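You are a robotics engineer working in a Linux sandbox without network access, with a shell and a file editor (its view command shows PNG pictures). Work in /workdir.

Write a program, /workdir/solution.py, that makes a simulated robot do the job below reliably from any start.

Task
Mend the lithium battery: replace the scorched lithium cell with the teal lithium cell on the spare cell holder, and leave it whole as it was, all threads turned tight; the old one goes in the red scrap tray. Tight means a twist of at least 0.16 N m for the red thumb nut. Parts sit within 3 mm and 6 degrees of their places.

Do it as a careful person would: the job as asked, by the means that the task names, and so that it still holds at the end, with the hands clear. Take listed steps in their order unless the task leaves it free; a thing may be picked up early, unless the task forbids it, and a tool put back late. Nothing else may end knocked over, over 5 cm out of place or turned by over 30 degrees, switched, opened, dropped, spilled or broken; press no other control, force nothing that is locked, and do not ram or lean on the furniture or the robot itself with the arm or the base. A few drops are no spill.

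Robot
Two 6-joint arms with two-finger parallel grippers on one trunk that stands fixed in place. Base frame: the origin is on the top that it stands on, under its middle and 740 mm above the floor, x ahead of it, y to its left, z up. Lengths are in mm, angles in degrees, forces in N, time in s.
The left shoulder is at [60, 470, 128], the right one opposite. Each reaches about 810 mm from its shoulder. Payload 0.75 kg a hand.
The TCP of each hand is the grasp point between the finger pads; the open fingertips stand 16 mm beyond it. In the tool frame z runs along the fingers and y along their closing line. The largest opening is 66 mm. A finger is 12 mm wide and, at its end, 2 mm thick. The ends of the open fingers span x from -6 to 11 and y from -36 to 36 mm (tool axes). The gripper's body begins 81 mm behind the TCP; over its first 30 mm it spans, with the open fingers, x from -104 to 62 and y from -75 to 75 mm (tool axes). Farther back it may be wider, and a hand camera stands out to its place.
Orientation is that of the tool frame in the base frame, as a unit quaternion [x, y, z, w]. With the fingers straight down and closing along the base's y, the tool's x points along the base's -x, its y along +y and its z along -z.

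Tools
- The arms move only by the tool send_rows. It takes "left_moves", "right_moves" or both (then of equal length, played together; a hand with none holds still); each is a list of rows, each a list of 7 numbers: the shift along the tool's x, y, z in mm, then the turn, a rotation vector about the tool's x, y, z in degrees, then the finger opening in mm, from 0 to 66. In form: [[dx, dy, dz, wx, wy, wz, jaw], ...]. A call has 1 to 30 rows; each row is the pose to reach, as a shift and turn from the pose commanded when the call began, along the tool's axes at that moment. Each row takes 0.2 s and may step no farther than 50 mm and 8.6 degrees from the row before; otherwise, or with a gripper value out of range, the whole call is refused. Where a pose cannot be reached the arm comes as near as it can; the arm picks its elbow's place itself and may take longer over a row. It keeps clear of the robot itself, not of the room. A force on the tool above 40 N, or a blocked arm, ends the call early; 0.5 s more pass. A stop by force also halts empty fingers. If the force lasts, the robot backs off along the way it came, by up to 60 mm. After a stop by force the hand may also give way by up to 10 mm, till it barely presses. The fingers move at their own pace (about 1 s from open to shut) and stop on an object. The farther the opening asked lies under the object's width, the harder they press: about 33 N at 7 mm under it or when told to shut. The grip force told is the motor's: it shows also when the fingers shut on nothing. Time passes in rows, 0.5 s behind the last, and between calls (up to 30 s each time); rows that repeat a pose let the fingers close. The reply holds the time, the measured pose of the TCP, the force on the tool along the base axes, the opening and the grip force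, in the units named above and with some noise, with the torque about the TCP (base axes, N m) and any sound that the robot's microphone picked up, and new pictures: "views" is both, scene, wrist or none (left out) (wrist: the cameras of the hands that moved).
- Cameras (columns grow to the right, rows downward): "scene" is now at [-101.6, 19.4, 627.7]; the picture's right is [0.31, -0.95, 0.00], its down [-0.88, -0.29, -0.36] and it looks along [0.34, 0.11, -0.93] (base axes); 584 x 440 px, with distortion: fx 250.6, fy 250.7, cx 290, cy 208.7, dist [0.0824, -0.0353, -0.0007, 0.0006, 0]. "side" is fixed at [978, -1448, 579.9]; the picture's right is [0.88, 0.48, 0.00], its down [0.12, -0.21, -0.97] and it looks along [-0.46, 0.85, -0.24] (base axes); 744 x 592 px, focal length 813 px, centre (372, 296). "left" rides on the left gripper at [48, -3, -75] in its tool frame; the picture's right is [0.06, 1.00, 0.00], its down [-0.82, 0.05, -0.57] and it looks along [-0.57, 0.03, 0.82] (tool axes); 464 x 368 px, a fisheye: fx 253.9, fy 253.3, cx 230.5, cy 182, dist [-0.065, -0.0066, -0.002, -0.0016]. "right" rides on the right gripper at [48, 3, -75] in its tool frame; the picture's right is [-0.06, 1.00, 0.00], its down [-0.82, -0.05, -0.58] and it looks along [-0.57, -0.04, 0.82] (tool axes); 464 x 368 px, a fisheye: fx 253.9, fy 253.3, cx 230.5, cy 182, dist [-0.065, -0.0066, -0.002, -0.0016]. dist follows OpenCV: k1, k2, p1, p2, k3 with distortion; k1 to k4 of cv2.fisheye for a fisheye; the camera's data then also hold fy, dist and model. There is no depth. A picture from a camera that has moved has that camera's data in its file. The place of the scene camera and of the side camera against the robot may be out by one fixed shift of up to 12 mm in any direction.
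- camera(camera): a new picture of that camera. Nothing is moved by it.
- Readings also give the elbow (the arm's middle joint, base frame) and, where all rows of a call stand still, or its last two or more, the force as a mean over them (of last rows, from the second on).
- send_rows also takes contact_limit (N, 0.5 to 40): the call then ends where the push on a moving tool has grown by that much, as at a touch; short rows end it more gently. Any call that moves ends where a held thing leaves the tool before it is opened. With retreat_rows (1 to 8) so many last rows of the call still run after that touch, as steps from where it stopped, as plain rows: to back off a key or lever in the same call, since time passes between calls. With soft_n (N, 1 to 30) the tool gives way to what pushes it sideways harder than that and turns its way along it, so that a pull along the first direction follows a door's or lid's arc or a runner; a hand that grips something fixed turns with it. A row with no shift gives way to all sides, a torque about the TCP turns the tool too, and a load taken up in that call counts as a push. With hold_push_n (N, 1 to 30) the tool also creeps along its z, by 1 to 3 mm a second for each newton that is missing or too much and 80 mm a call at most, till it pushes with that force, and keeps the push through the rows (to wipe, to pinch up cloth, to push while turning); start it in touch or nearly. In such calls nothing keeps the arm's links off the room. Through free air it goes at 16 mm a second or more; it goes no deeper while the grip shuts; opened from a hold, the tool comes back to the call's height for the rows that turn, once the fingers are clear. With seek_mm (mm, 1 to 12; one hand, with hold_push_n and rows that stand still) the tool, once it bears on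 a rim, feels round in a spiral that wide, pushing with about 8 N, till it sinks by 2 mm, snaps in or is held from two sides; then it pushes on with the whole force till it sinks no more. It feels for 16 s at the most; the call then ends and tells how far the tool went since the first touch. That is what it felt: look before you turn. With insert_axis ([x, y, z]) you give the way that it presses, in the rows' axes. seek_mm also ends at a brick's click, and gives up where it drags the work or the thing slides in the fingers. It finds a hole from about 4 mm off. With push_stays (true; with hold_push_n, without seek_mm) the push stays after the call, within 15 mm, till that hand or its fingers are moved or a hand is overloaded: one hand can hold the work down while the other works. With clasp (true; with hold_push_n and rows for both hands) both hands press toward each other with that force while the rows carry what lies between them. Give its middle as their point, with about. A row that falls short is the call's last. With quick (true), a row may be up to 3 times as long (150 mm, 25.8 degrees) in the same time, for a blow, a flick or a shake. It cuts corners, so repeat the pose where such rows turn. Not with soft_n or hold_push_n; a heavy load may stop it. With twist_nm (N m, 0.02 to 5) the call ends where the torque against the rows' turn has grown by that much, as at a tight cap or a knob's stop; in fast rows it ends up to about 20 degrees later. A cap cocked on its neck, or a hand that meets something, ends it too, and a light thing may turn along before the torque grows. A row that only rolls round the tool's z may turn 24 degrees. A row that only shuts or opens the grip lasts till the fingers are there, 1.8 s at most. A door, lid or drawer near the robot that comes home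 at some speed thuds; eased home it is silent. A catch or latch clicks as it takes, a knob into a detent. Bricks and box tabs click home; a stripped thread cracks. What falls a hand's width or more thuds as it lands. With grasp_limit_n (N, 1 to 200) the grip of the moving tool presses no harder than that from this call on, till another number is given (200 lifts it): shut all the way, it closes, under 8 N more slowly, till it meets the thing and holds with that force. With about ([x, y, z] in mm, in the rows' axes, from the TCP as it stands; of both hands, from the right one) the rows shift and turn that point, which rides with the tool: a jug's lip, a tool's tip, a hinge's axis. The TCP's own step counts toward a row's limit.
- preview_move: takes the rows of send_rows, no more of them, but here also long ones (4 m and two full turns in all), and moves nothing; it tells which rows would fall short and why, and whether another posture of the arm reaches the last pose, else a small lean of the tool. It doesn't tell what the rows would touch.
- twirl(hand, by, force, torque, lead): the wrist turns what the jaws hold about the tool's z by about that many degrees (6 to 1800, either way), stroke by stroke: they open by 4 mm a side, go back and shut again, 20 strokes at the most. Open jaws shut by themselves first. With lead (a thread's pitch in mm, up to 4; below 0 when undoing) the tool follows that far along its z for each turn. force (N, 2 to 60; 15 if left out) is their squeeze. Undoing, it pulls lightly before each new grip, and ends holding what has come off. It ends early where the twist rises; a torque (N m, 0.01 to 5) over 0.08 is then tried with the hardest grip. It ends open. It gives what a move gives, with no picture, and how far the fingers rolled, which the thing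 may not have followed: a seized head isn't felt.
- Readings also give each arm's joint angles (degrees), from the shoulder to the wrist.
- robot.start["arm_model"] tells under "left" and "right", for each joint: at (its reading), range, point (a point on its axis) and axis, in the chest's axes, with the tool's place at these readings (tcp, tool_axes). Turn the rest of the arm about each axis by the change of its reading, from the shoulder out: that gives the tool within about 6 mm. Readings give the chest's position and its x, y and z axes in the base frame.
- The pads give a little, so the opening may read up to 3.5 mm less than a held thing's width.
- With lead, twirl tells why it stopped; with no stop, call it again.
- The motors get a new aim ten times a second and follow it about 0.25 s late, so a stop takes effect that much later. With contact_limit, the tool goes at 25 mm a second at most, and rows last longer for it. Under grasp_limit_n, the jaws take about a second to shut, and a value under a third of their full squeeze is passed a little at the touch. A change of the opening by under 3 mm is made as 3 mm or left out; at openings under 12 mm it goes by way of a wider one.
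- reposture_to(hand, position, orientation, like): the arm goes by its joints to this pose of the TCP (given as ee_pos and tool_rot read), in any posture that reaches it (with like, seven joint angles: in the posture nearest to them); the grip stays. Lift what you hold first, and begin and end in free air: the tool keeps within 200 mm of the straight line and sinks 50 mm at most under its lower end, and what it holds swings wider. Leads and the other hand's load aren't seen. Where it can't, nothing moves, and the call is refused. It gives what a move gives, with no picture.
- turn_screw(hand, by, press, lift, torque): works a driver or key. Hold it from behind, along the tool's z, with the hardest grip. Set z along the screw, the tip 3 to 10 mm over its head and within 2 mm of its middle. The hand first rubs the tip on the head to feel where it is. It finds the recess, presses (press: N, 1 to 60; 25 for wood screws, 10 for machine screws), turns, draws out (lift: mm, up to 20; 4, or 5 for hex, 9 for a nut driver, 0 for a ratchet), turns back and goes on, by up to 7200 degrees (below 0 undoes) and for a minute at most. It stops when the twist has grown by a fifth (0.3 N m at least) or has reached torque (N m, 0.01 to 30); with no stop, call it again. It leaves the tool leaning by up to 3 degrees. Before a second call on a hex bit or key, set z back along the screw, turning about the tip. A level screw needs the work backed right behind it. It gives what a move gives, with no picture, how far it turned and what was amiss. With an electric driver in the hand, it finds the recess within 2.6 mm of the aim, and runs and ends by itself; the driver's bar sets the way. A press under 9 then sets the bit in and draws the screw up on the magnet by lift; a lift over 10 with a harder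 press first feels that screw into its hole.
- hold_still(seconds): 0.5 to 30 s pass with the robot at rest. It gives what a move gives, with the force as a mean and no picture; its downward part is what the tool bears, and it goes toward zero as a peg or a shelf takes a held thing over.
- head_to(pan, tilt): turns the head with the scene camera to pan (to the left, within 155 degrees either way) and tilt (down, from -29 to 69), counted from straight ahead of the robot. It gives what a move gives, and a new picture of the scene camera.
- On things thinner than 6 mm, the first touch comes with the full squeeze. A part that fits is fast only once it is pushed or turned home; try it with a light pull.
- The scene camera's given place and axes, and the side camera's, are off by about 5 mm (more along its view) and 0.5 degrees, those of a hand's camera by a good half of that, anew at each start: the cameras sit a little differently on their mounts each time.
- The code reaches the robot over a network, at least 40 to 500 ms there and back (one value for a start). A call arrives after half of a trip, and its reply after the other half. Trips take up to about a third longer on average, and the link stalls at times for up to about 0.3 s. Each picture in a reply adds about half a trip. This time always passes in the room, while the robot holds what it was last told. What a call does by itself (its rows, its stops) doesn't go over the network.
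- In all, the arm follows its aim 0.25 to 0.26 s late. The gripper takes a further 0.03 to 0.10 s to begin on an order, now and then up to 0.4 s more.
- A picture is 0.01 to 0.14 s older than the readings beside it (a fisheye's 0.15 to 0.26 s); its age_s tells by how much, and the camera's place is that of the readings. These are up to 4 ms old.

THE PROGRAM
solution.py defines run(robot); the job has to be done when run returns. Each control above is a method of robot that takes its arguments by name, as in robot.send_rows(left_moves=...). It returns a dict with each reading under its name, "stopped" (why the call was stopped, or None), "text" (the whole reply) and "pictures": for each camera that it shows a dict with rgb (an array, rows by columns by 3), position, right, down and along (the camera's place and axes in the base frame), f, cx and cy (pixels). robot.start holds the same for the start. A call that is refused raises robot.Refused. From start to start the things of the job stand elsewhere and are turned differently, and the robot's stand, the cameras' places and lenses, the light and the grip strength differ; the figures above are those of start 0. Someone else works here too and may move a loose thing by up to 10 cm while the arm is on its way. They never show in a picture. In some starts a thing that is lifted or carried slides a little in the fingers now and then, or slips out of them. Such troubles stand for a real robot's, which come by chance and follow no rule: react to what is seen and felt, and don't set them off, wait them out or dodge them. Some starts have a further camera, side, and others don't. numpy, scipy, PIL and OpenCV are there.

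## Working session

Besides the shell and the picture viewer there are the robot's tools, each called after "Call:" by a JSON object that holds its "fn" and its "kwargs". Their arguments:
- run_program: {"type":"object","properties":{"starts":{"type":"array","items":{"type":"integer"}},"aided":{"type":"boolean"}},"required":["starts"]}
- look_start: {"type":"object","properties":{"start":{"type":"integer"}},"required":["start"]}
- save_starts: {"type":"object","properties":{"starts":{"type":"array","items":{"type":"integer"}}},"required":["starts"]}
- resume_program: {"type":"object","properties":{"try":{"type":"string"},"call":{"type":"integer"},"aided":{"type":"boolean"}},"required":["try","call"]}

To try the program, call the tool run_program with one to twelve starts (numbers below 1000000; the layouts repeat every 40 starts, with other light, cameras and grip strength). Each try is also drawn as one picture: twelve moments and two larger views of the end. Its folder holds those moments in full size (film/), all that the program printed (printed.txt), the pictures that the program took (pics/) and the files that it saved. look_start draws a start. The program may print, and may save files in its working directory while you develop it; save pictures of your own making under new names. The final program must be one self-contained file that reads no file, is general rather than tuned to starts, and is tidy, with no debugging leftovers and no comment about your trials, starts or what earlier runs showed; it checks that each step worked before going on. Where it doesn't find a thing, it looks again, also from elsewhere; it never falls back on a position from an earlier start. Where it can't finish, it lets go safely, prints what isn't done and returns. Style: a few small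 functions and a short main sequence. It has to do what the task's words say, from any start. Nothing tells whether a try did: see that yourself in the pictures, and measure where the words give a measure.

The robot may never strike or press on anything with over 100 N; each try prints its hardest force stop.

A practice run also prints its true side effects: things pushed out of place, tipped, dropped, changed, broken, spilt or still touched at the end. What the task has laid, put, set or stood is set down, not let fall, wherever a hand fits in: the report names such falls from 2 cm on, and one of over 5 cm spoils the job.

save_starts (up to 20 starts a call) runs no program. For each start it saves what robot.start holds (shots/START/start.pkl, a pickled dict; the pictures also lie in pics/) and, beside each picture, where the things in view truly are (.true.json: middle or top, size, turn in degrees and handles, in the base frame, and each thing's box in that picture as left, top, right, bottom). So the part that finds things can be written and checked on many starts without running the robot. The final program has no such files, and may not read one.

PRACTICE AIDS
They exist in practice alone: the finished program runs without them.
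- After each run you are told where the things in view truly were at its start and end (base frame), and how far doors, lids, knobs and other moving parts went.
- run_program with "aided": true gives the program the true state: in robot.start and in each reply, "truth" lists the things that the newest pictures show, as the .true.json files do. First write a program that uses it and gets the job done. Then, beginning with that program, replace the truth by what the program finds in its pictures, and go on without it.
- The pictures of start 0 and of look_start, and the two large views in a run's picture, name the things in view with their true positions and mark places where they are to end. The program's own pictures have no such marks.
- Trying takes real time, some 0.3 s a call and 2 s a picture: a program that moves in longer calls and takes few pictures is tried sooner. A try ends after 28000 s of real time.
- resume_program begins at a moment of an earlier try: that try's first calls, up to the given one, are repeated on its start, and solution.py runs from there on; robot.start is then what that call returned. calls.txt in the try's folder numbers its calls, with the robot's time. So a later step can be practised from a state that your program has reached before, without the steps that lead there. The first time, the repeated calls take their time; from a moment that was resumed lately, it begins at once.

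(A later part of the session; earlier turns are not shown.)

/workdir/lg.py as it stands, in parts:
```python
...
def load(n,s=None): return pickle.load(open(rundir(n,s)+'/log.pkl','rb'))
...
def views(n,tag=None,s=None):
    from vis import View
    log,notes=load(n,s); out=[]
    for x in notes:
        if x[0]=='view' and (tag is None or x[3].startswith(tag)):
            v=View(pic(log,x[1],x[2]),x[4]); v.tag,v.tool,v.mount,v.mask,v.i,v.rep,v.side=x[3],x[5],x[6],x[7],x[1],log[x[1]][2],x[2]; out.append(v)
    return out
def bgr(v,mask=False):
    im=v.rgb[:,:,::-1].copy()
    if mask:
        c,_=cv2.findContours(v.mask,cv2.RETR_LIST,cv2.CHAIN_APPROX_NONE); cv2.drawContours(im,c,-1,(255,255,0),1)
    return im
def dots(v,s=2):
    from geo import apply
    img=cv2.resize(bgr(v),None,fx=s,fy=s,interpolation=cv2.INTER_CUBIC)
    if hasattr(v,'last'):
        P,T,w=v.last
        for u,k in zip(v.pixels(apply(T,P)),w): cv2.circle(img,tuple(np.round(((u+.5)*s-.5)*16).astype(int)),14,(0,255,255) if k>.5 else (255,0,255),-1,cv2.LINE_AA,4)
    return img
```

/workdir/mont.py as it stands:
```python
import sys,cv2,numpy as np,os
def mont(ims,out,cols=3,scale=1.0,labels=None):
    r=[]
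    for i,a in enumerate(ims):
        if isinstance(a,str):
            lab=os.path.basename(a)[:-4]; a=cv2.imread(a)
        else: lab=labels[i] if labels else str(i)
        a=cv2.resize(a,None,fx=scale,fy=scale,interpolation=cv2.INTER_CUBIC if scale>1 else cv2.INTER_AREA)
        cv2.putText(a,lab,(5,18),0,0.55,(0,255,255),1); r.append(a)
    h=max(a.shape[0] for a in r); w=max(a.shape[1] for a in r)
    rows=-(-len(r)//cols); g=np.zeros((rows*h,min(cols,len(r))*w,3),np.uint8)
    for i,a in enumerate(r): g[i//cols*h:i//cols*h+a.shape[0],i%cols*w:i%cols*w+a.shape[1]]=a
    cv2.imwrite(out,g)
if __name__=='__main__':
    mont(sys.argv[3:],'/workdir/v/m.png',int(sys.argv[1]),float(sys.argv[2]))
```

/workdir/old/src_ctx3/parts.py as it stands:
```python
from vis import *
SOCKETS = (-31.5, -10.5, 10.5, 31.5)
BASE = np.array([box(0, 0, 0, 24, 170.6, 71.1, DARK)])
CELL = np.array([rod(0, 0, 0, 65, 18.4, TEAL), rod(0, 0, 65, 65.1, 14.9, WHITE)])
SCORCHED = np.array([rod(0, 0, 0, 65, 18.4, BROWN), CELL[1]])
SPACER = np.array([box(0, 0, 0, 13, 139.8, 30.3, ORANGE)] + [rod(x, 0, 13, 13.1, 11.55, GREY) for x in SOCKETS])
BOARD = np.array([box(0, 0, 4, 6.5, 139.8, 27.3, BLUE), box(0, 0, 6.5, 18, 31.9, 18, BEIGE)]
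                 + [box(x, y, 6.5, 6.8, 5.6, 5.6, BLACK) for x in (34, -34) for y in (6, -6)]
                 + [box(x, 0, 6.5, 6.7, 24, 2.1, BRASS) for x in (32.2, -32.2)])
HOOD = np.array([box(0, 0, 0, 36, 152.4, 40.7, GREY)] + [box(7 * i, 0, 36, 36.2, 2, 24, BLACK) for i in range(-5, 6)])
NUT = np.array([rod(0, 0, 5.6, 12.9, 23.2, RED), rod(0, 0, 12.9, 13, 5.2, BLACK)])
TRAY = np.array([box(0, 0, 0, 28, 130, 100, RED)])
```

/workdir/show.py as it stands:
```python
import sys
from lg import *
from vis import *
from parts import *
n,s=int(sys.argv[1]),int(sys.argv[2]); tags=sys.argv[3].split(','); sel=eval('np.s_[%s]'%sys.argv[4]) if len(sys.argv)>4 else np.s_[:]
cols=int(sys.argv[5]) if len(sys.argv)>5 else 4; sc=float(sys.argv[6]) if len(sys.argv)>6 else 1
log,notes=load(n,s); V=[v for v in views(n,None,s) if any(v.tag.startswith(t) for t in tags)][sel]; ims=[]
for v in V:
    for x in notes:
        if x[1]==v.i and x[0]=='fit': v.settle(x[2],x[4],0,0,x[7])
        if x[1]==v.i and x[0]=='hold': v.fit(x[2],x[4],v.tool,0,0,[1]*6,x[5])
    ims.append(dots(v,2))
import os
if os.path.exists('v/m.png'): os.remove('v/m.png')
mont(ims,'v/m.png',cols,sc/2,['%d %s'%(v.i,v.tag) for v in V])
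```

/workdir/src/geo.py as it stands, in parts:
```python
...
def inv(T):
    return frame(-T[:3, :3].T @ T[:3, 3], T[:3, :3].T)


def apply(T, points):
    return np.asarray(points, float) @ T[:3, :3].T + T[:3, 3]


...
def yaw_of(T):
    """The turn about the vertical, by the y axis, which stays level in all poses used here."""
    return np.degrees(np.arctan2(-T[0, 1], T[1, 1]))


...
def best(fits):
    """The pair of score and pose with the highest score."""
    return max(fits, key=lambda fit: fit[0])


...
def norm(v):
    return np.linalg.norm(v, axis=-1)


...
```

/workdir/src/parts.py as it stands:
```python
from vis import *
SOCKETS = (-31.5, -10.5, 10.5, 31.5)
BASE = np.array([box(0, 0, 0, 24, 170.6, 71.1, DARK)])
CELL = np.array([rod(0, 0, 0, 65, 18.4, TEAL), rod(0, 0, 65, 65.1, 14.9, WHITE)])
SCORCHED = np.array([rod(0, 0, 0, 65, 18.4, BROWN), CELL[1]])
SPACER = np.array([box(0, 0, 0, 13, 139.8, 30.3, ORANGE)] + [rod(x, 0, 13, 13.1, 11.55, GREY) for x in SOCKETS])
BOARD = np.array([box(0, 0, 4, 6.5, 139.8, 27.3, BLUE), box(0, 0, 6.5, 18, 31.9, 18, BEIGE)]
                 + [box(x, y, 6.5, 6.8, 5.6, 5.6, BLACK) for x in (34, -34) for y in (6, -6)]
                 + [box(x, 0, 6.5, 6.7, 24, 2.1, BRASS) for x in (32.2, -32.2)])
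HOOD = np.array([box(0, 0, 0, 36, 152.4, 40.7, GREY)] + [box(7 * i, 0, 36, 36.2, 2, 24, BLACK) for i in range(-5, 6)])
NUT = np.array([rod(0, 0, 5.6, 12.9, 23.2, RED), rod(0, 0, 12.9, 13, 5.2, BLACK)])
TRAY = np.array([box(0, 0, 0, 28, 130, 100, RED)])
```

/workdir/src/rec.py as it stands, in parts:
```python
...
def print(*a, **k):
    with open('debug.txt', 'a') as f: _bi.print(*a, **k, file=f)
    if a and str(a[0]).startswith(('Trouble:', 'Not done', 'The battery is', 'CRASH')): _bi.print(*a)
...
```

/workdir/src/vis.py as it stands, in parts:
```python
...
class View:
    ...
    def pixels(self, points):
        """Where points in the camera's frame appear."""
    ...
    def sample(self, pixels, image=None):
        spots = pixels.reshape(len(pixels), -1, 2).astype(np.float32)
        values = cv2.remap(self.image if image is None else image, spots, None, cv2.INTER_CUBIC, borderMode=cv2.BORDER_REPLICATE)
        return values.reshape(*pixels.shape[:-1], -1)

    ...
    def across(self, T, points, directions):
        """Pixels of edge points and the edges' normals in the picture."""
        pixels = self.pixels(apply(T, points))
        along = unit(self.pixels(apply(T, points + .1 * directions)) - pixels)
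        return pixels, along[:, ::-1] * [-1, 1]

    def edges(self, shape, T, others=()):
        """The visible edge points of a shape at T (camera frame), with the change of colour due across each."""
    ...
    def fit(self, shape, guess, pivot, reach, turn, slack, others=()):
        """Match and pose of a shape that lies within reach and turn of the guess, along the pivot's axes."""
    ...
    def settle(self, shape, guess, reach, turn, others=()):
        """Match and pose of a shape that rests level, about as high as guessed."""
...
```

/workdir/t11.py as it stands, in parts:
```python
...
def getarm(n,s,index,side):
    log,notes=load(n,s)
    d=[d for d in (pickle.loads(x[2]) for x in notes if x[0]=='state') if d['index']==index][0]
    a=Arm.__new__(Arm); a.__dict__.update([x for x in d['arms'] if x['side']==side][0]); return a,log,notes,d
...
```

View /workdir/v/m.png

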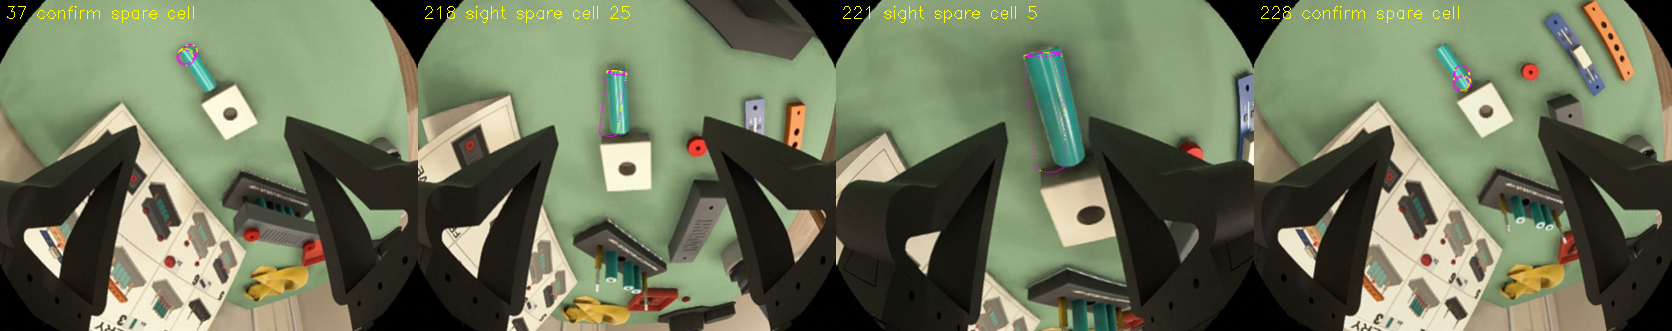

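```bash
cd /workdir && for s in 40 41 42 43 54 63 64 69 70; do echo -n "$s: "; grep -E "gate (14|70|79|66) |sight (board|spacer|hood) 6" runs/024_start$s/debug.txt | sed -E 's/ +gate ([0-9]+) .* at (.*)/g\1:\2/; s/ +sight (\w+) 6 battery \[ *(\S+) +(\S+) +(\S+) .*/\1 dz\4/' | uniq | awk '{printf "%s  ", $0}' | cut -c1-260; echo; done; python3 - <<'E'
from lg import *
from geo import *
log,notes=load(24,40)
for i in range(304,316):
    n,k,r=log[i]
    print(i,n,len(k.get('left_moves',[])),r['left_ee_pos'],r['left_wrist_force'],r['left_moment'],r['left_width'],[ (t['foot_top_z'],t['tilt']) for t in r.get('truth',[]) if 'board' in t['name']])
E
```

```text
40: g14:7.3  g70:64.6  spacer dz0.4  g79:76.4  g79:76.3  g79:76.8  g79:76.9  g79:77.1  g79:77.0  g79:76.8  g79:76.7  g79:76.9  g79:76.8  g79:76.6  g79:76.8  g79:76.7  g79:77.2  g79:77.1  g79:76.9  g79:76.6  g79:76.5  g79:76.9  g79:77.0  g79:76.9  g79:80.2  g79:80.

41: g14:7.8  g70:64.9  spacer dz1.2  g79:75.8  g79:75.7  g79:76.1  g79:75.7  g79:75.6  g79:76.1  g79:76.0  g79:75.8  g79:75.9  g79:75.8  g79:75.9  g79:76.0  g79:75.9  g79:76.0  g79:76.1  g79:76.0  g79:76.6  g79:76.5  g79:76.4  g79:76.1  g79:76.4  g79:76.6  g79:76.

42: g14:7.9  g70:64.1  spacer dz0.  g79:75.7  g79:75.8  g79:75.7  g79:76.2  g79:75.9  g79:76.0  g79:76.3  g79:76.1  g79:76.0  g79:76.1  g79:75.8  g79:76.1  g79:76.0  g79:76.4  g79:75.9  g79:76.0  g79:76.7  g79:76.4  g79:76.2  g79:76.0  g79:76.3  g79:76.0  g79:75.7

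43: g14:7.7  g70:64.4  spacer dz0.1  g79:75.4  g79:75.5  g79:75.4  board dz1.  g66:61.0  hood dz0.1  

54: g14:7.5  g70:63.9  spacer dz-0.1  g79:75.8  g79:75.7  g79:75.6  g79:76.2  g79:76.1  g79:76.0  g79:76.1  g79:76.0  g79:76.2  g79:76.0  g79:75.9  g79:76.0  g79:75.9  g79:75.8  g79:75.7  g79:76.0  g79:75.9  g79:75.8  g79:75.9  g79:75.8  g79:76.0  g79:75.9  g79:75

63: g14:7.1  g70:63.8  spacer dz-0.4  g79:76.2  g79:76.1  g79:76.3  g79:76.9  g79:76.8  g79:76.6  g79:76.5  g79:76.4  g79:76.6  g79:75.3  board dz1.5  g66:59.1  hood dz-0.6  

64: g14:7.6  g70:65.5  spacer dz0.8  g79:75.8  g79:75.7  g79:75.6  g79:75.8  g79:75.9  g79:76.0  g79:76.1  g79:76.2  g79:76.1  g79:76.2  g79:75.9  g79:75.8  g79:76.0  g79:75.7  g79:75.6  g79:75.8  g79:76.1  g79:76.0  g79:75.9  g79:76.1  g79:76.0  g79:75.7  g79:75.

69: g14:8.9  g70:64.0  spacer dz0.3  g79:76.2  g79:76.1  g79:76.8  g79:76.7  g79:76.9  g79:76.8  g79:76.9  g79:76.5  g79:76.4  g79:77.1  g79:77.0  g79:76.9  g79:77.1  g79:80.9  g79:80.8  g79:76.4  g79:76.9  g79:77.0  g79:77.1  g79:77.0  g79:77.1  g79:77.0  g79:76.

70: g14:8.6  g70:63.6  spacer dz-0.4  g79:75.5  g79:75.6  g79:75.5  board dz1.4  g66:59.3  hood dz-0.8  

304 send_rows 4 [137.5, 150.1, 125.7] [0.7, 1.1, -3.1] [-0.24, 0.01, 0.0] 16.8 [([104.0, 124.0], 1)]
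305 send_rows 4 [135.2, 149.9, 126.0] [1.1, -2.6, -1.6] [-0.22, 0.03, 0.05] 16.8 [([104.0, 124.0], 1)]
306 send_rows 10 [136.3, 149.7, 113.6] [2.5, -5.8, 1.9] [0.32, 0.15, -0.01] 16.8 [([92.0, 112.0], 1)]
307 send_rows 6 [135.0, 150.4, 100.8] [1.4, -5.0, 1.0] [0.3, 0.0, 0.0] 16.8 [([79.0, 99.0], 1)]
308 send_rows 9 [135.3, 150.3, 93.9] [1.1, -1.2, 9.5] [0.58, 0.15, 0.04] 16.8 [([73.0, 91.0], 0)]
309 send_rows 6 [135.3, 150.2, 93.8] [-1.5, 2.2, 9.9] [0.52, -0.15, 0.13] 16.8 [([73.0, 91.0], 0)]
310 send_rows 6 [135.4, 150.2, 93.8] [0.0, -3.4, 15.3] [0.7, -0.11, 0.11] 16.8 [([73.0, 91.0], 0)]
311 send_rows 10 [135.4, 150.3, 128.1] [-0.4, 2.2, -3.9] [-0.33, -0.05, 0.06] 16.8 [([107.0, 126.0], 0)]
312 send_rows 5 [92.5, 167.1, 130.1] [1.2, -0.7, -0.8] [0.09, -0.07, -0.05] 16.8 [([109.0, 128.0], 1)]
313 send_rows 1 [92.5, 167.1, 130.1] [0.3, 0.0, 0.1] [0.09, -0.06, -0.04] 16.8 [([109.0, 128.0], 1)]
314 send_rows 5 [136.0, 150.7, 128.4] [-2.7, 8.0, -6.1] [-0.37, -0.09, -0.01] 16.8 [([107.0, 127.0], 1)]
315 send_rows 4 [136.2, 149.4, 125.5] [-0.1, -0.8, 2.3] [0.3, 0.15, 0.01] 16.8 [([103.0, 124.0], 1)]
```

```bash
cd /workdir && cat > t30.py <<'E'
from lg import *
from geo import *
import collections,re
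Z=collections.defaultdict(list)
for s in (40,41,42,43,54,63,64,69,70):
    log,notes=load(24,s); tags={x[1]:x[3] for x in notes if x[0]=='view' and x[3].startswith('sight')}
    row=collections.OrderedDict()
    for x in notes:
        if x[0]=='fit' and x[1] in tags and x[2][0,4]>80 and x[2][0,6]==12:
            key=(tags[x[1]].replace('sight ',''),len(x[2]),len(x[7]))
            row.setdefault(key,x[4][2,3])
    for k,v in row.items(): Z[k].append(v)
for k,v in Z.items(): print('%-32s'%str(k),np.round(v,1),'mean %.1f'%np.mean(v))
E
python3 t30.py
```

```text
('nut 25', 38, 0)                [-0.6  0.  -0.8  0.3 -0.2 -0.5 -0.2 -0.   0.5] mean -0.2
('nut 5', 38, 0)                 [-0.2  0.2 -0.7 -0.1 -0.2 -0.2 -0.2 -0.6 -0.4] mean -0.3
('nut 25', 36, 0)                [-0.9 -0.6  0.2 -0.3  0.3 -0.3 -0.1  0.2  0.4] mean -0.1
('nut 5', 36, 0)                 [-0.8 -0.2 -0.2 -0.5  0.1 -0.   0.6  0.4  0.5] mean -0.0
('hood 25', 34, 0)               [0.5 0.4 0.2 0.1 0.1 0.7 0.4 0.3 0.6] mean 0.4
('hood 5', 34, 0)                [0.2 0.2 0.5 0.3 0.2 0.3 0.7 0.3 0.8] mean 0.4
('board 25', 22, 0)              [0.4 0.2 0.3 0.3 0.4 0.7 0.4 0.1 0.4] mean 0.4
('board 5', 22, 0)               [-0.   0.1  0.1  0.1 -0.1  0.5  0.5  0.4  0.2] mean 0.2
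('spacer 25', 14, 0)             [ 0.2 -0.1  0.2  0.1  0.2  0.6 -0.  -0.1  0.6] mean 0.2
('spacer 5', 14, 0)              [-0.5 -0.5 -0.8 -0.6 -0.8 -0.1 -0.5 -0.2  0. ] mean -0.4
('spacer 8', 9, 0)               [-1.1 -0.6 -1.  -0.5 -1.6 -0.3 -0.5 -0.3 -0.6] mean -0.7
('scorched cell 25', 9, 0)       [ 0.4  0.  -0.1 -0.2  0.2  0.4  0.1  0.5  0.3] mean 0.2
('scorched cell 5', 9, 0)        [-0.2 -0.2 -0.2 -0.6 -0.6  0.2 -0.3  0.1  0.2] mean -0.2
('battery 25', 7, 1)             [ 0.7  0.7  0.8 -0.  -0.   1.2  0.3  0.9  1.4] mean 0.6
('battery 6', 7, 1)              [0.7 0.6 0.9 0.2 0.2 1.6 0.6 0.8 1.5] mean 0.8
('spare cell 6', 9, 0)           [-0.1 -0.1  0.  -0.2 -0.7  0.1 -0.4  0.3  0.5] mean -0.1
('battery 25', 9, 1)             [-0.7 -0.9 -0.5 -0.6 -0.4  0.4 -1.  -0.1  0.2] mean -0.4
('battery 6', 9, 1)              [-1.  -1.6 -0.5 -0.7 -0.6  0.2 -1.2 -0.5  0.3] mean -0.6
('spacer 6', 14, 0)              [-0.6 -0.4 -0.4 -0.5 -0.7 -0.2 -0.4 -0.1 -0.1] mean -0.4
('battery 25', 14, 1)            [-1.3 -1.  -0.6 -0.8 -1.3 -0.6 -1.  -0.7 -0.6] mean -0.9
('battery 6', 14, 1)             [-2.  -1.3 -1.  -1.2 -1.6 -1.  -1.  -1.3 -0.8] mean -1.2
('board 6', 22, 0)               [ 0.1 -0.2 -0.2  0.3  0.7] mean 0.1
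('battery 25', 22, 1)            [ 1.2 -0.1  0.6  1.2  1.4] mean 0.8
('battery 6', 22, 1)             [1.8 0.  1.1 1.5 1.8] mean 1.2
('hood 6', 34, 0)                [0.4 0.1 0.6 1.  1.1] mean 0.6
('battery 25', 34, 1)            [0.2 0.6 1.  0.5 0.4] mean 0.5
('battery 6', 34, 1)             [-0.4  0.6  0.7 -0.1  0.2] mean 0.2
('nut 6', 36, 0)                 [0.6 0.  0.9 0.  0.9] mean 0.5
('battery 25', 36, 1)            [ 0.4  0.6 -0.7  0.7  0.4] mean 0.3
('battery 6', 36, 1)             [ 0.3  0.9 -1.1  1.1  0.3] mean 0.3
('nut 6', 38, 0)                 [-0.3 -0.1 -1.  -0.7] mean -0.5
```

```bash
cd /workdir && sed -n '/== 13/,$p' runs/024_start63/debug.txt | cut -c1-150 | head -40; python3 show.py 24 63 "stroke,sight nut" "-12:" 6 .65
```

```text
== 13 fit the nut call 515 t=1109
   sight nut 25 nut [-0.9 -0.6 -0.1 -0. ] 1.00
   sight nut 5 nut [ 0.4 -0.  -0.2  0. ] 0.93
   hold nut [-0.1  0.8  1.2  1.6  0.4  0. ] z 17.0 0.88 22.3 px 1.1 true [-8  0 -6] t0/2
   sight battery 25 battery [ 0.5 -0.5  0.7 -0.4] 0.96
   sight battery 6 battery [-0.2  0.6  0.4 -0.2] 0.93
   hold nut [-0.1  0.4  0.8 -0.6  0.  -0. ] z 17.4 0.80 22.3 px 0.7 true [-6 -1 -5] t0/1
   gate 104 [-0.5  0.1] [-1.1  0.1  0.2] at 101.7
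   gate 104 [-0.5  0.1] [-1.4  0.3 -0.1] at 101.7
   gate 104 [-0.5  0.1] [-1.5  0.4 -0.2] at 101.7
   sight battery 6 battery [ 0.6 -0.4 -0.1  0.2] 0.96
   hold nut [-0.1  0.3  0.7 -0.8  0.  -0. ] z 17.5 0.78 22.3 px 0.8 true [-7 -1 -5] t0/1
   gate 104 [-0.2  0.5] [-1.   0.9 -0.2] at 101.8
   gate 104 [-0.2  0.5] [-1.2  0.9 -0.1] at 101.8
   gate 104 [-0.2  0.5] [-1.5  1.  -0.2] at 101.8
   sight battery 6 battery [-0.1 -0.2 -0.1  0.1] 0.93
   hold nut [-0.1  0.4  0.9 -0.8 -0.  -0. ] z 17.3 0.79 22.3 px 0.8 true [-6 -1 -5] t0/1
   gate 104 [ 0.7 -0. ] [-0.7  1.3 -0.1] at 101.2
   gate 104 [ 0.7 -0. ] [-0.8  1.4  0.4] at 101.2
   gate 104 [ 0.7 -0. ] [-0.8  1.5 -0.2] at 101.2
   hold nut [ 0.2 -1.1 -0.2 -1.6 -0.4  0. ] z 18.4 0.71 22.3 px 2.2 true [-7 -2 -3] t5/1
Trouble: the nut is not between the fingers
   at call 564 t=1198
scene battery [(0.81, array([128., 152.,   0.]))]
   confirm battery [(0.76, 0.84, array([128.2, 154.5,   0.6])), (0.3, 0.84, array([128.2, 154.5,   0.5]))] [122.0, 154.0] 59.0 y59.0 t0
   sight nut 25 battery [ 0.4 -0.  -0.6  0.2] 0.70
   sight nut 5 battery [ 0.3 -0.5  0.1 -0.1] 0.71
Trouble: the nut is not between the fingers
   at call 578 t=1229
scene battery [(0.81, array([128., 152.,   0.]))]
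   confirm battery [(0.76, 0.83, array([127.8, 154.4,   0.4])), (0.3, 0.84, array([127.8, 154.4,   0.4]))] [122.0, 154.0] 59.0 y59.0 t0
   sight nut 25 battery [ 1.  -0.2 -0.4  0.3] 0.69
   sight nut 5 battery [-0.  -0.2 -0.2 -0.2] 0.72
Trouble: the nut is not between the fingers
   at call 594 t=1268
scene battery [(0.81, array([128., 152.,   0.]))]
   confirm battery [(0.76, 0.83, array([127.9, 154.4,   0.5])), (0.3, 0.83, array([127.9, 154.4,   0.4]))] [122.0, 154.0] 59.0 y59.0 t0
   sight nut 25 battery [ 0.9 -0.3 -0.4  0.3] 0.70
   sight nut 5 battery [ 0.1  0.   0.2 -0.1] 0.74
Trouble: the nut is not between the fingers
```

View /workdir/v/m.png

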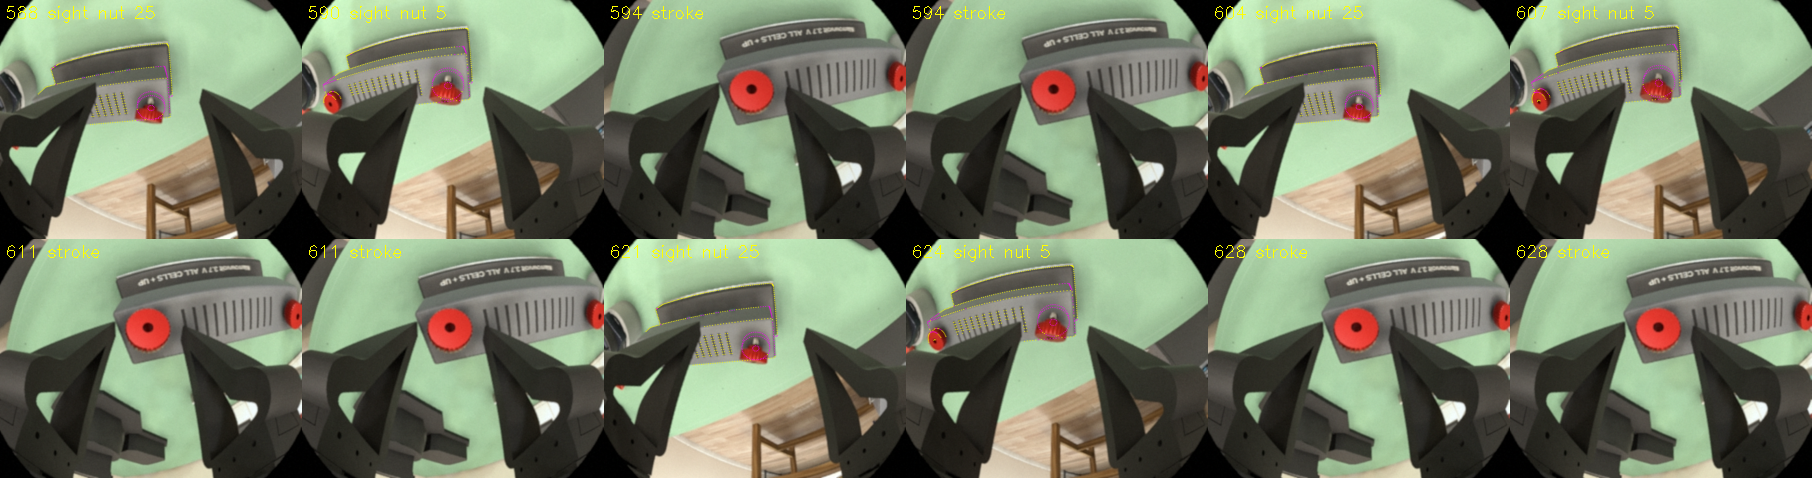

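```bash
cd /workdir && cat > t31.py <<'E'
from lg import *
from geo import *
import re,glob
for n in map(int,sys.argv[1:]):
  for d in sorted(glob.glob('runs/%03d_start*'%n)):
    s=int(d.split('start')[1]); log,notes=load(n,s)
    st={pickle.loads(x[2])['index']:x[1] for x in notes if x[0]=='state'}
    if 12 not in st: continue
    hold=None; out=[]; tool={x[1]:x[5] for x in notes if x[0]=='view'}; last=None
    for x in notes:
        if x[1]<st[12]: continue
        if x[0]=='hold' and len(x[2])==2 and x[1] in tool and x[2][0,7]==205 and (inv(tool[x[1]])@x[4])[2,3]<25: hold=(inv(tool[x[1]])@x[4])[2,3]
        if x[0]=='step' and hold:
            r=log[x[1]][2]; side=x[2]
            if r[side+'_width']>25 or r[side+'_width']<20: continue
            N=[t for t in r.get('truth',[]) if 'nut' in t['name']]
            if not N: continue
            t=min(N,key=lambda t:norm(np.array(t['centre'][:2])-r[side+'_ee_pos'][:2]))
            if 98<t['centre'][2]-6.5<105.5 and x[7][2]<.7:
                import t11
                arm=t11.getarm(n,s,side) if False else None
                out.append((x[1],round(hold,1),round(-x[7][2],1),t['foot_top_z'][0],t['tilt'],r[side+'_wrist_force'][2]))
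    print(n,s,' | '.join('%d h%.1f over%.1f z%d t%d F%.0f'%o for o in out))
E
sed -i '/import t11/d;/t11.getarm/d' t31.py; python3 t31.py 23 24
```

```text
23 44 360 h17.4 over0.8 z100 t0 F2 | 449 h16.0 over1.1 z100 t0 F3 | 498 h16.4 over1.2 z100 t0 F0
23 46 349 h16.0 over5.1 z104 t1 F11 | 350 h16.0 over5.1 z104 t1 F4 | 351 h16.0 over5.1 z104 t1 F2 | 361 h16.6 over5.2 z104 t1 F6 | 362 h16.6 over5.1 z104 t0 F11 | 363 h16.6 over5.1 z104 t0 F7 | 373 h16.5 over3.7 z102 t1 F6 | 374 h16.5 over1.6 z100 t0 F-4 | 375 h16.5 over1.6 z100 t0 F1 | 420 h17.8 over5.3 z104 t0 F9 | 421 h17.8 over5.2 z104 t0 F11 | 422 h17.8 over5.1 z104 t0 F16 | 432 h17.9 over3.4 z104 t1 F7 | 433 h17.9 over3.3 z104 t1 F9 | 434 h17.9 over3.3 z104 t1 F11 | 446 h17.9 over0.1 z100 t0 F0
23 52 358 h16.7 over1.4 z100 t0 F-1 | 403 h17.0 over1.0 z100 t0 F8
24 42 657 h16.4 over4.8 z102 t1 F-3 | 658 h16.4 over2.7 z100 t0 F-4 | 659 h16.4 over2.8 z100 t0 F-1 | 666 h16.6 over2.6 z100 t0 F-3 | 667 h16.6 over2.6 z100 t0 F-3 | 668 h16.6 over2.6 z100 t0 F-1 | 677 h16.7 over5.5 z104 t1 F12 | 678 h16.7 over5.5 z104 t1 F7 | 679 h16.7 over5.5 z104 t1 F10 | 690 h16.9 over6.1 z104 t1 F-5 | 691 h16.9 over6.0 z104 t1 F11 | 692 h16.9 over6.1 z104 t1 F5 | 700 h16.8 over3.1 z100 t0 F2 | 701 h16.8 over3.1 z100 t0 F3 | 702 h16.8 over3.1 z100 t0 F7 | 710 h16.8 over2.2 z100 t0 F1 | 711 h16.8 over2.2 z100 t0 F1 | 712 h16.8 over2.2 z100 t0 F5 | 760 h17.3 over4.1 z104 t1 F7 | 761 h17.3 over4.0 z104 t1 F6 | 762 h17.3 over4.0 z104 t1 F3 | 769 h17.2 over1.7 z101 t2 F4
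24 43 354 h16.8 over0.9 z100 t0 F1 | 395 h17.0 over1.9 z101 t2 F2 | 396 h17.0 over1.0 z100 t0 F4
24 54 605 h18.3 over0.6 z100 t0 F2 | 652 h17.0 over1.6 z100 t0 F6
24 63 489 h17.6 over0.6 z100 t0 F-0 | 539 h17.4 over2.4 z104 t0 F11 | 540 h17.4 over2.4 z104 t0 F8 | 541 h17.4 over2.4 z104 t0 F7 | 548 h17.5 over2.5 z104 t0 F11 | 549 h17.5 over2.5 z104 t0 F10 | 550 h17.5 over2.5 z104 t0 F13 | 559 h17.3 over1.9 z102 t5 F8 | 560 h17.3 over1.9 z102 t5 F3 | 561 h17.3 over1.9 z102 t5 F7
24 70 382 h16.7 over1.6 z100 t0 F7 | 432 h18.4 over1.2 z100 t0 F9
```

```bash
cd /workdir && cat > t32.py <<'E'
from lg import *
from scene import *
ims=[]
for s,pick in ((50,(0,2)),(57,(0,2)),(60,(0,2)),(40,(0,2)),(63,(0,1,2)),(43,(2,))):
    log,notes=load(24,s)
    V=[v for v in views(24,None,s) if v.tag.startswith(('confirm spare','sight spare'))]
    for k in pick:
        v=V[k]; T=[x[4] for x in notes if x[0]=='fit' and x[1]==v.i][-1]
        c=v.pixels(apply(inv(v.T)@T,[0,0,32.5])); h=int(max(30,55*254/norm(apply(inv(v.T)@T,[0,0,32.5]))))
        def crop(im): return cv2.resize(cv2.getRectSubPix(im,(2*h,2*h),tuple(map(float,c))),(220,220),interpolation=cv2.INTER_CUBIC)
        r,g,b=np.moveaxis(v.image,-1,0)
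        ch=np.clip(128+(np.log(b+8)-np.log(r+8))*200,0,255).astype(np.uint8)
        ims.append(np.vstack([crop(bgr(v)),cv2.cvtColor(crop(ch),cv2.COLOR_GRAY2BGR)]))
mont(ims,'v/m.png',6,1)
E
python3 t32.py
```

```text
(no output)
```

View /workdir/v/m.png

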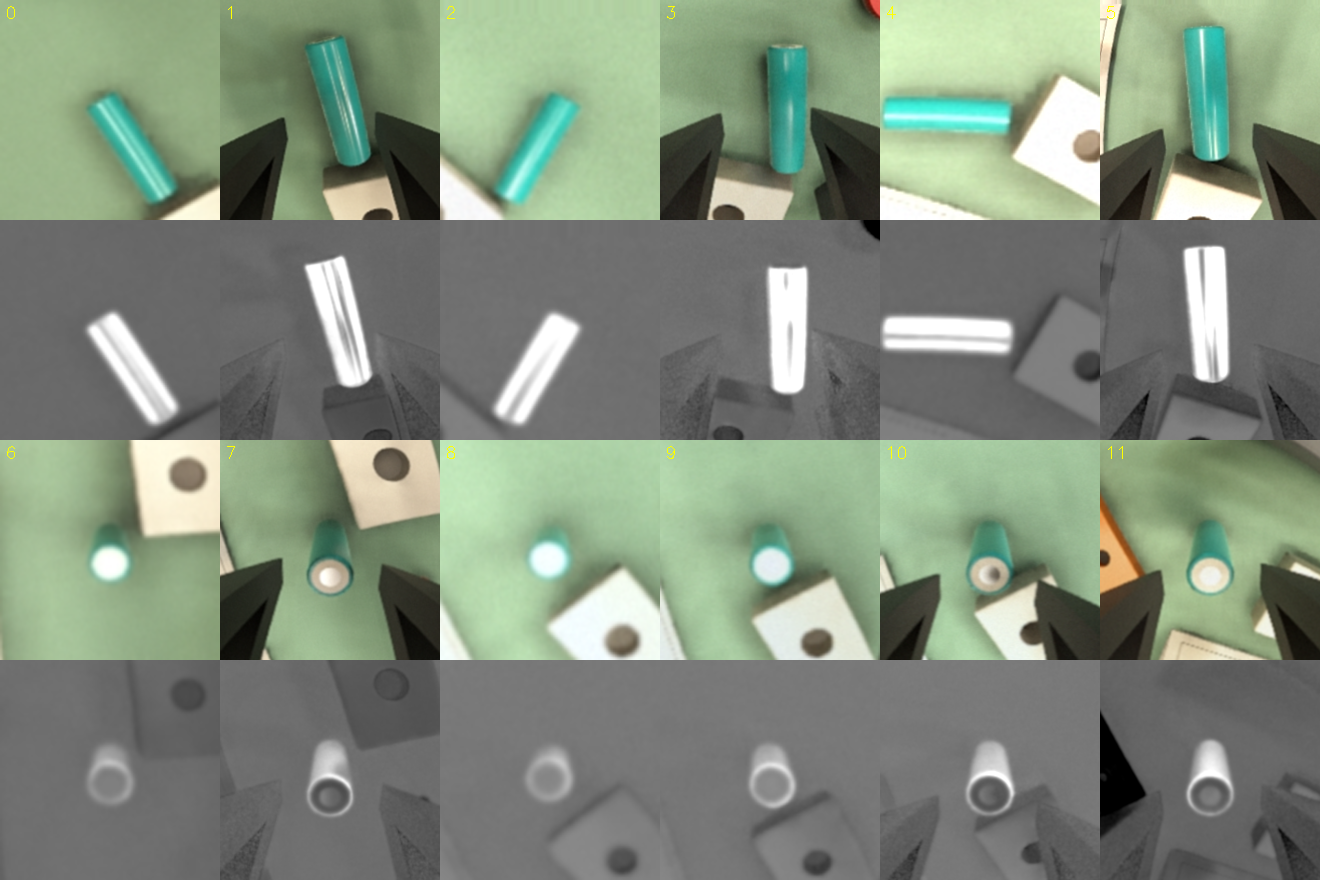

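```bash
cd /workdir && cat > t33.py <<'E'
from lg import *
from scene import *
ims=[]
for s in (50,57,60):
    log,notes=load(24,s)
    V=[v for v in views(24,None,s) if v.tag.startswith(('confirm spare','sight spare'))]
    for v in V[:3]:
        F=[x for x in notes if x[0]=='fit' and x[1]==v.i and x[3][2,2]<.5][0]
        g=F[3]; c=apply(g,[0,0,32.5])
        m,T=v.settle(CELL,g,25,12.5)
        print(s,v.tag,c,yaw_of(g).round(),'->',apply(T,[0,0,32.5]),yaw_of(T).round(),round(m,2))
        v.settle(CELL,g,0,0); im=dots(v,3); p=v.pixels(apply(inv(v.T),c))*3
        ims.append(cv2.getRectSubPix(im,(400,400),tuple(map(float,p))))
mont(ims,'v/m.png',5,.8)
E
python3 t33.py
```

```text
50 confirm spare cell [ 232. -312.    9.] 90.0 -> [ 219.44 -313.94    9.04] 94.0 0.3
50 sight spare cell 25 [ 221.24 -314.27    8.95] 88.0 -> [ 236.88 -307.75    9.02] 77.0 0.31
50 sight spare cell 5 [ 236.88 -307.75    9.02] 77.0 -> [ 238.17 -297.61    8.92] 89.0 0.25
57 confirm spare cell [ 172. -268.    9.] 20.0 -> [ 182.6  -277.      8.93] 19.0 0.5
57 sight spare cell 25 [ 182.6  -277.      8.93] 19.0 -> [ 177.01 -279.05    8.62] 20.0 0.38
57 sight spare cell 5 [ 177.01 -279.05    8.62] 20.0 -> [ 176.45 -274.37    8.47] 11.0 0.29
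60 confirm spare cell [ 228. -348.    9.] 110.0 -> [ 214.87 -336.18    9.01] 110.0 0.42
60 sight spare cell 25 [ 224.52 -337.88    8.89] 110.0 -> [ 223.44 -334.05    8.48] 111.0 0.39
60 sight spare cell 5 [ 224.02 -335.15    8.48] 110.0 -> [ 234.83 -348.68    8.61] 100.0 0.28
```

View /workdir/v/m.png

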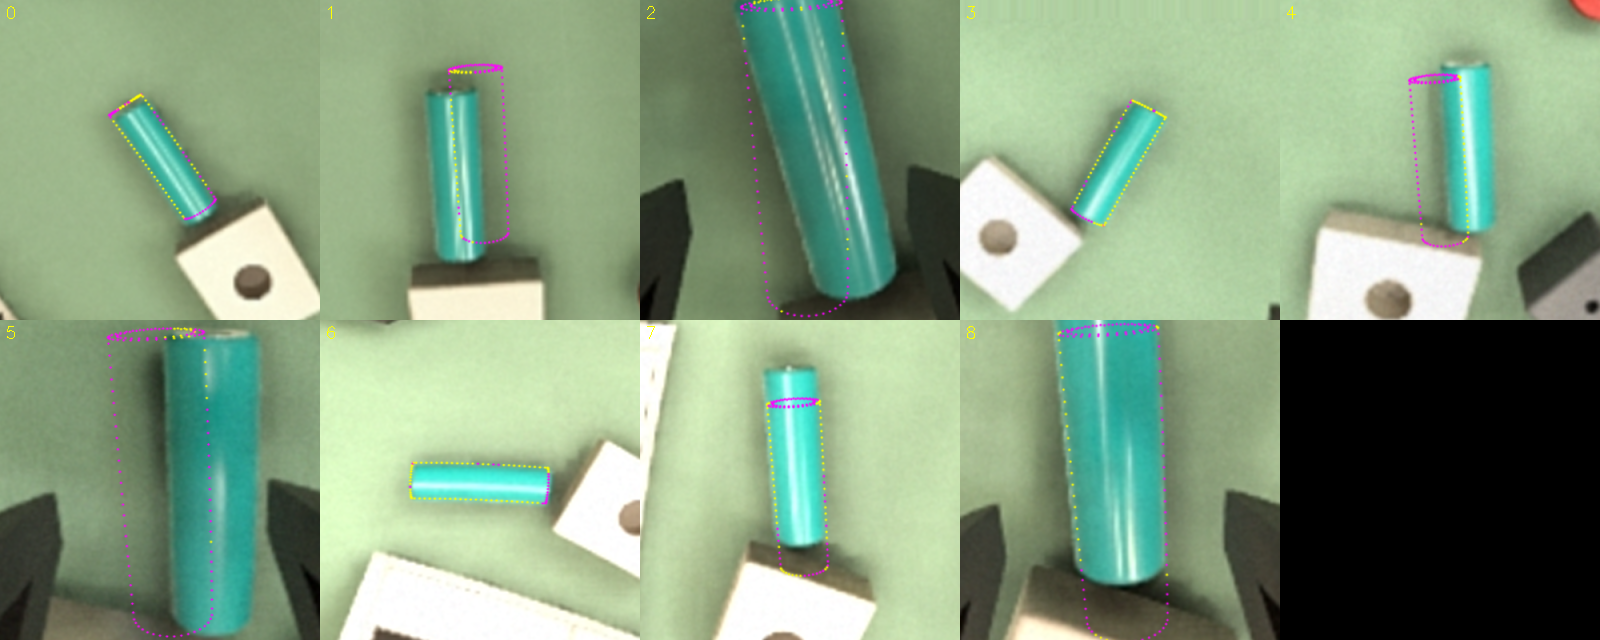

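```bash
cd /workdir && cat > t33.py <<'E'
from lg import *
from scene import *
for s in (50,57):
    log,notes=load(24,s)
    V=[v for v in views(24,None,s) if v.tag.startswith(('confirm spare','sight spare'))]
    v=V[0]
    F=[x for x in notes if x[0]=='fit' and x[1]==v.i and x[3][2,2]<.5][0]
    g=F[3]
    for r in (0,3,6,25):
        m,T=v.settle(CELL,g,r,r/2); print(s,r,apply(T,[0,0,32.5]),yaw_of(T).round(),round(m,2))
    m,T=v.settle(CELL,g,0,0)
    P,D,C=v.edges(CELL,inv(v.T)@T); px,n=v.across(inv(v.T)@T,P,D)
    im=cv2.GaussianBlur(v.image,(0,0),3)
    mt=((v.sample(px+4.8*n,im)-v.sample(px-4.8*n,im))*C).sum(-1)
    for name,k in (('foot',P[:,2]<.1),('side',(P[:,2]>.1)&(P[:,2]<64.9)),('top',P[:,2]>64.9)): print(name,k.sum(),mt[k].round()[:40])
E
python3 t33.py
```

```text
50 0 [ 229.82 -313.24    8.94] 90.0 0.56
50 3 [ 229.8  -313.19    8.93] 90.0 0.52
50 6 [ 221.22 -314.07    9.01] 88.0 0.42
50 25 [ 219.44 -313.94    9.04] 94.0 0.3
foot 18 [-67. -66. -61. -55. -48. -43. -40. -38. -36. -29. -21. -39. -44. -47. -51. -56. -61. -65.]
side 52 [-12.  -9.  -7.  -6.  -5.  -4.  -2.  -1.   1.   1.   2.   3.   4.   4.   3.   2.   2.   2.   2.   3.   5.   9.  15.  22.  28.  30. -18. -15. -11.  -9.  -8.  -7.  -6.  -4.  -3.  -2.  -0.   1.   2.
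   4.]
top 52 [32. 30. 33. 39. 46. 50. 52. 52. 51. 53. 52. 53. 52. 43. 41. 42. 38. 40. 42. 44. 44. 42. 37. 32. 31. 34. 40. 46. 49. 51. 52. 51. 51. 51. 48. 44. 39. 34. 32. 34.]
57 0 [ 173.54 -268.26    8.72] 20.0 0.76
57 3 [ 173.58 -268.23    8.7 ] 20.0 0.79
57 6 [ 182.45 -277.08    8.97] 19.0 0.5
57 25 [ 182.6  -277.      8.93] 19.0 0.5
foot 18 [-4.  1. 10. 19. 26. 30. 34. 36. 34.  6. 42. 51. 49. 45. 35. 21.  7. -2.]
side 52 [ 32.  29.  27.  26.  26.  25.  23.  23.  23.  23.  24.  25.  26.  27.  28.  29.  30.  30.  31.  32.  33.  34.  37.  40.  41.  39. -18. -22. -19. -14.  -9.  -5.  -1.   4.  10.  17.  21.  24.  26.
  28.]
top 28 [41. 39. 39. 40. 40. 39. 39. 40. 48. 72. 68. 68. 68. 69. 68. 62. 55. 47. 42. 39. 39. 40. 40. 69. 68. 63. 56. 48.]
```

```bash
cd /workdir && cat > t34.py <<'E'
from lg import *
from scene import *
import collections,glob
def recol(shape,c):
    shape=shape.copy(); k=(shape[:,7]==45)&(shape[:,8]==140); shape[k,7:]=c; return shape
R=collections.defaultdict(list)
cols=[(45,140,122),(60,180,160),(78,225,205)]
for d in sorted(glob.glob('runs/024_start*')):
    s=int(d.split('start')[1]); log,notes=load(24,s); V={v.i:v for v in views(24,None,s)}; seen=collections.Counter()
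    tags=collections.defaultdict(list)
    for x in notes:
        if x[0]=='view': tag=x[3]
        if x[0] in('fit','hold') and (x[2][:,8]==140).any() and len(x[2])<=9:
            v=V[x[1]]; key=tag+(' L' if x[3][2,2]<.5 else '')+(' wrong' if s in (50,57,60) and len(x[2])==2 and x[3][2,2]>.5 else '')
            seen[key]+=1
            if seen[key]>1: continue
            row=[]
            for c in cols:
                if x[0]=='fit':
                    o=[(recol(a,c),b) for a,b in x[7]]
                    m,T=best(v.settle(recol(x[2],c),x[3],x[5]*k,x[6]*k,o) for k in (.25,1))
                else: m,T=v.fit(recol(x[2],c),x[3],v.tool,3,1,[5,2,4,2,5,2],[(recol(a,c),b) for a,b in x[5]])
                row.append(m)
            R[key].append(row)
for k,v in R.items(): v=np.array(v); print('%-34s'%k,len(v),'min',v.min(0),'med',np.median(v,0),'max',v.max(0))
E
time python3 t34.py
```

```text
confirm spare cell                 9 min [0.33 0.5  0.5 ] med [0.65 0.72 0.67] max [0.82 0.8  0.89]
sight spacer 8                     12 min [0.5  0.47 0.43] med [0.53 0.5  0.52] max [0.59 0.59 0.62]
sight scorched cell 25             12 min [0.73 0.73 0.73] med [0.85 0.84 0.84] max [0.91 0.89 0.89]
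sight scorched cell 5              12 min [0.79 0.79 0.8 ] med [0.83 0.82 0.83] max [0.86 0.84 0.84]
sight spare cell 25                9 min [0.41 0.56 0.46] med [0.7  0.71 0.58] max [0.76 0.85 0.9 ]
sight spare cell 5                 9 min [0.44 0.47 0.37] med [0.62 0.57 0.43] max [0.71 0.71 0.62]
hold spare cell                    9 min [0.65 0.56 0.43] med [0.7  0.68 0.61] max [0.88 0.88 0.74]
sight battery 25                   9 min [0.82 0.72 0.7 ] med [0.84 0.82 0.79] max [0.95 0.93 0.91]
sight battery 6                    9 min [0.72 0.67 0.62] med [0.86 0.82 0.8 ] max [0.94 0.93 0.92]
sight spare cell 6                 9 min [0.76 0.76 0.78] med [0.81 0.8  0.82] max [0.88 0.87 0.86]
seat spare cell                    9 min [0.61 0.59 0.6 ] med [0.75 0.69 0.69] max [0.9  0.9  0.91]
confirm spare cell wrong           3 min [0.32 0.31 0.27] med [0.33 0.32 0.34] max [0.34 0.33 0.4 ]
confirm spare cell L               3 min [0.44 0.71 0.86] med [0.5  0.86 0.87] max [0.61 0.86 0.88]
sight spare cell 25 L              3 min [0.31 0.34 0.52] med [0.38 0.48 0.56] max [0.4  0.56 0.61]
sight spare cell 5 L               3 min [0.18 0.15 0.14] med [0.19 0.18 0.36] max [0.23 0.32 0.65]
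real	1m13.916s
user	1m13.015s
sys	0m2.602s
```

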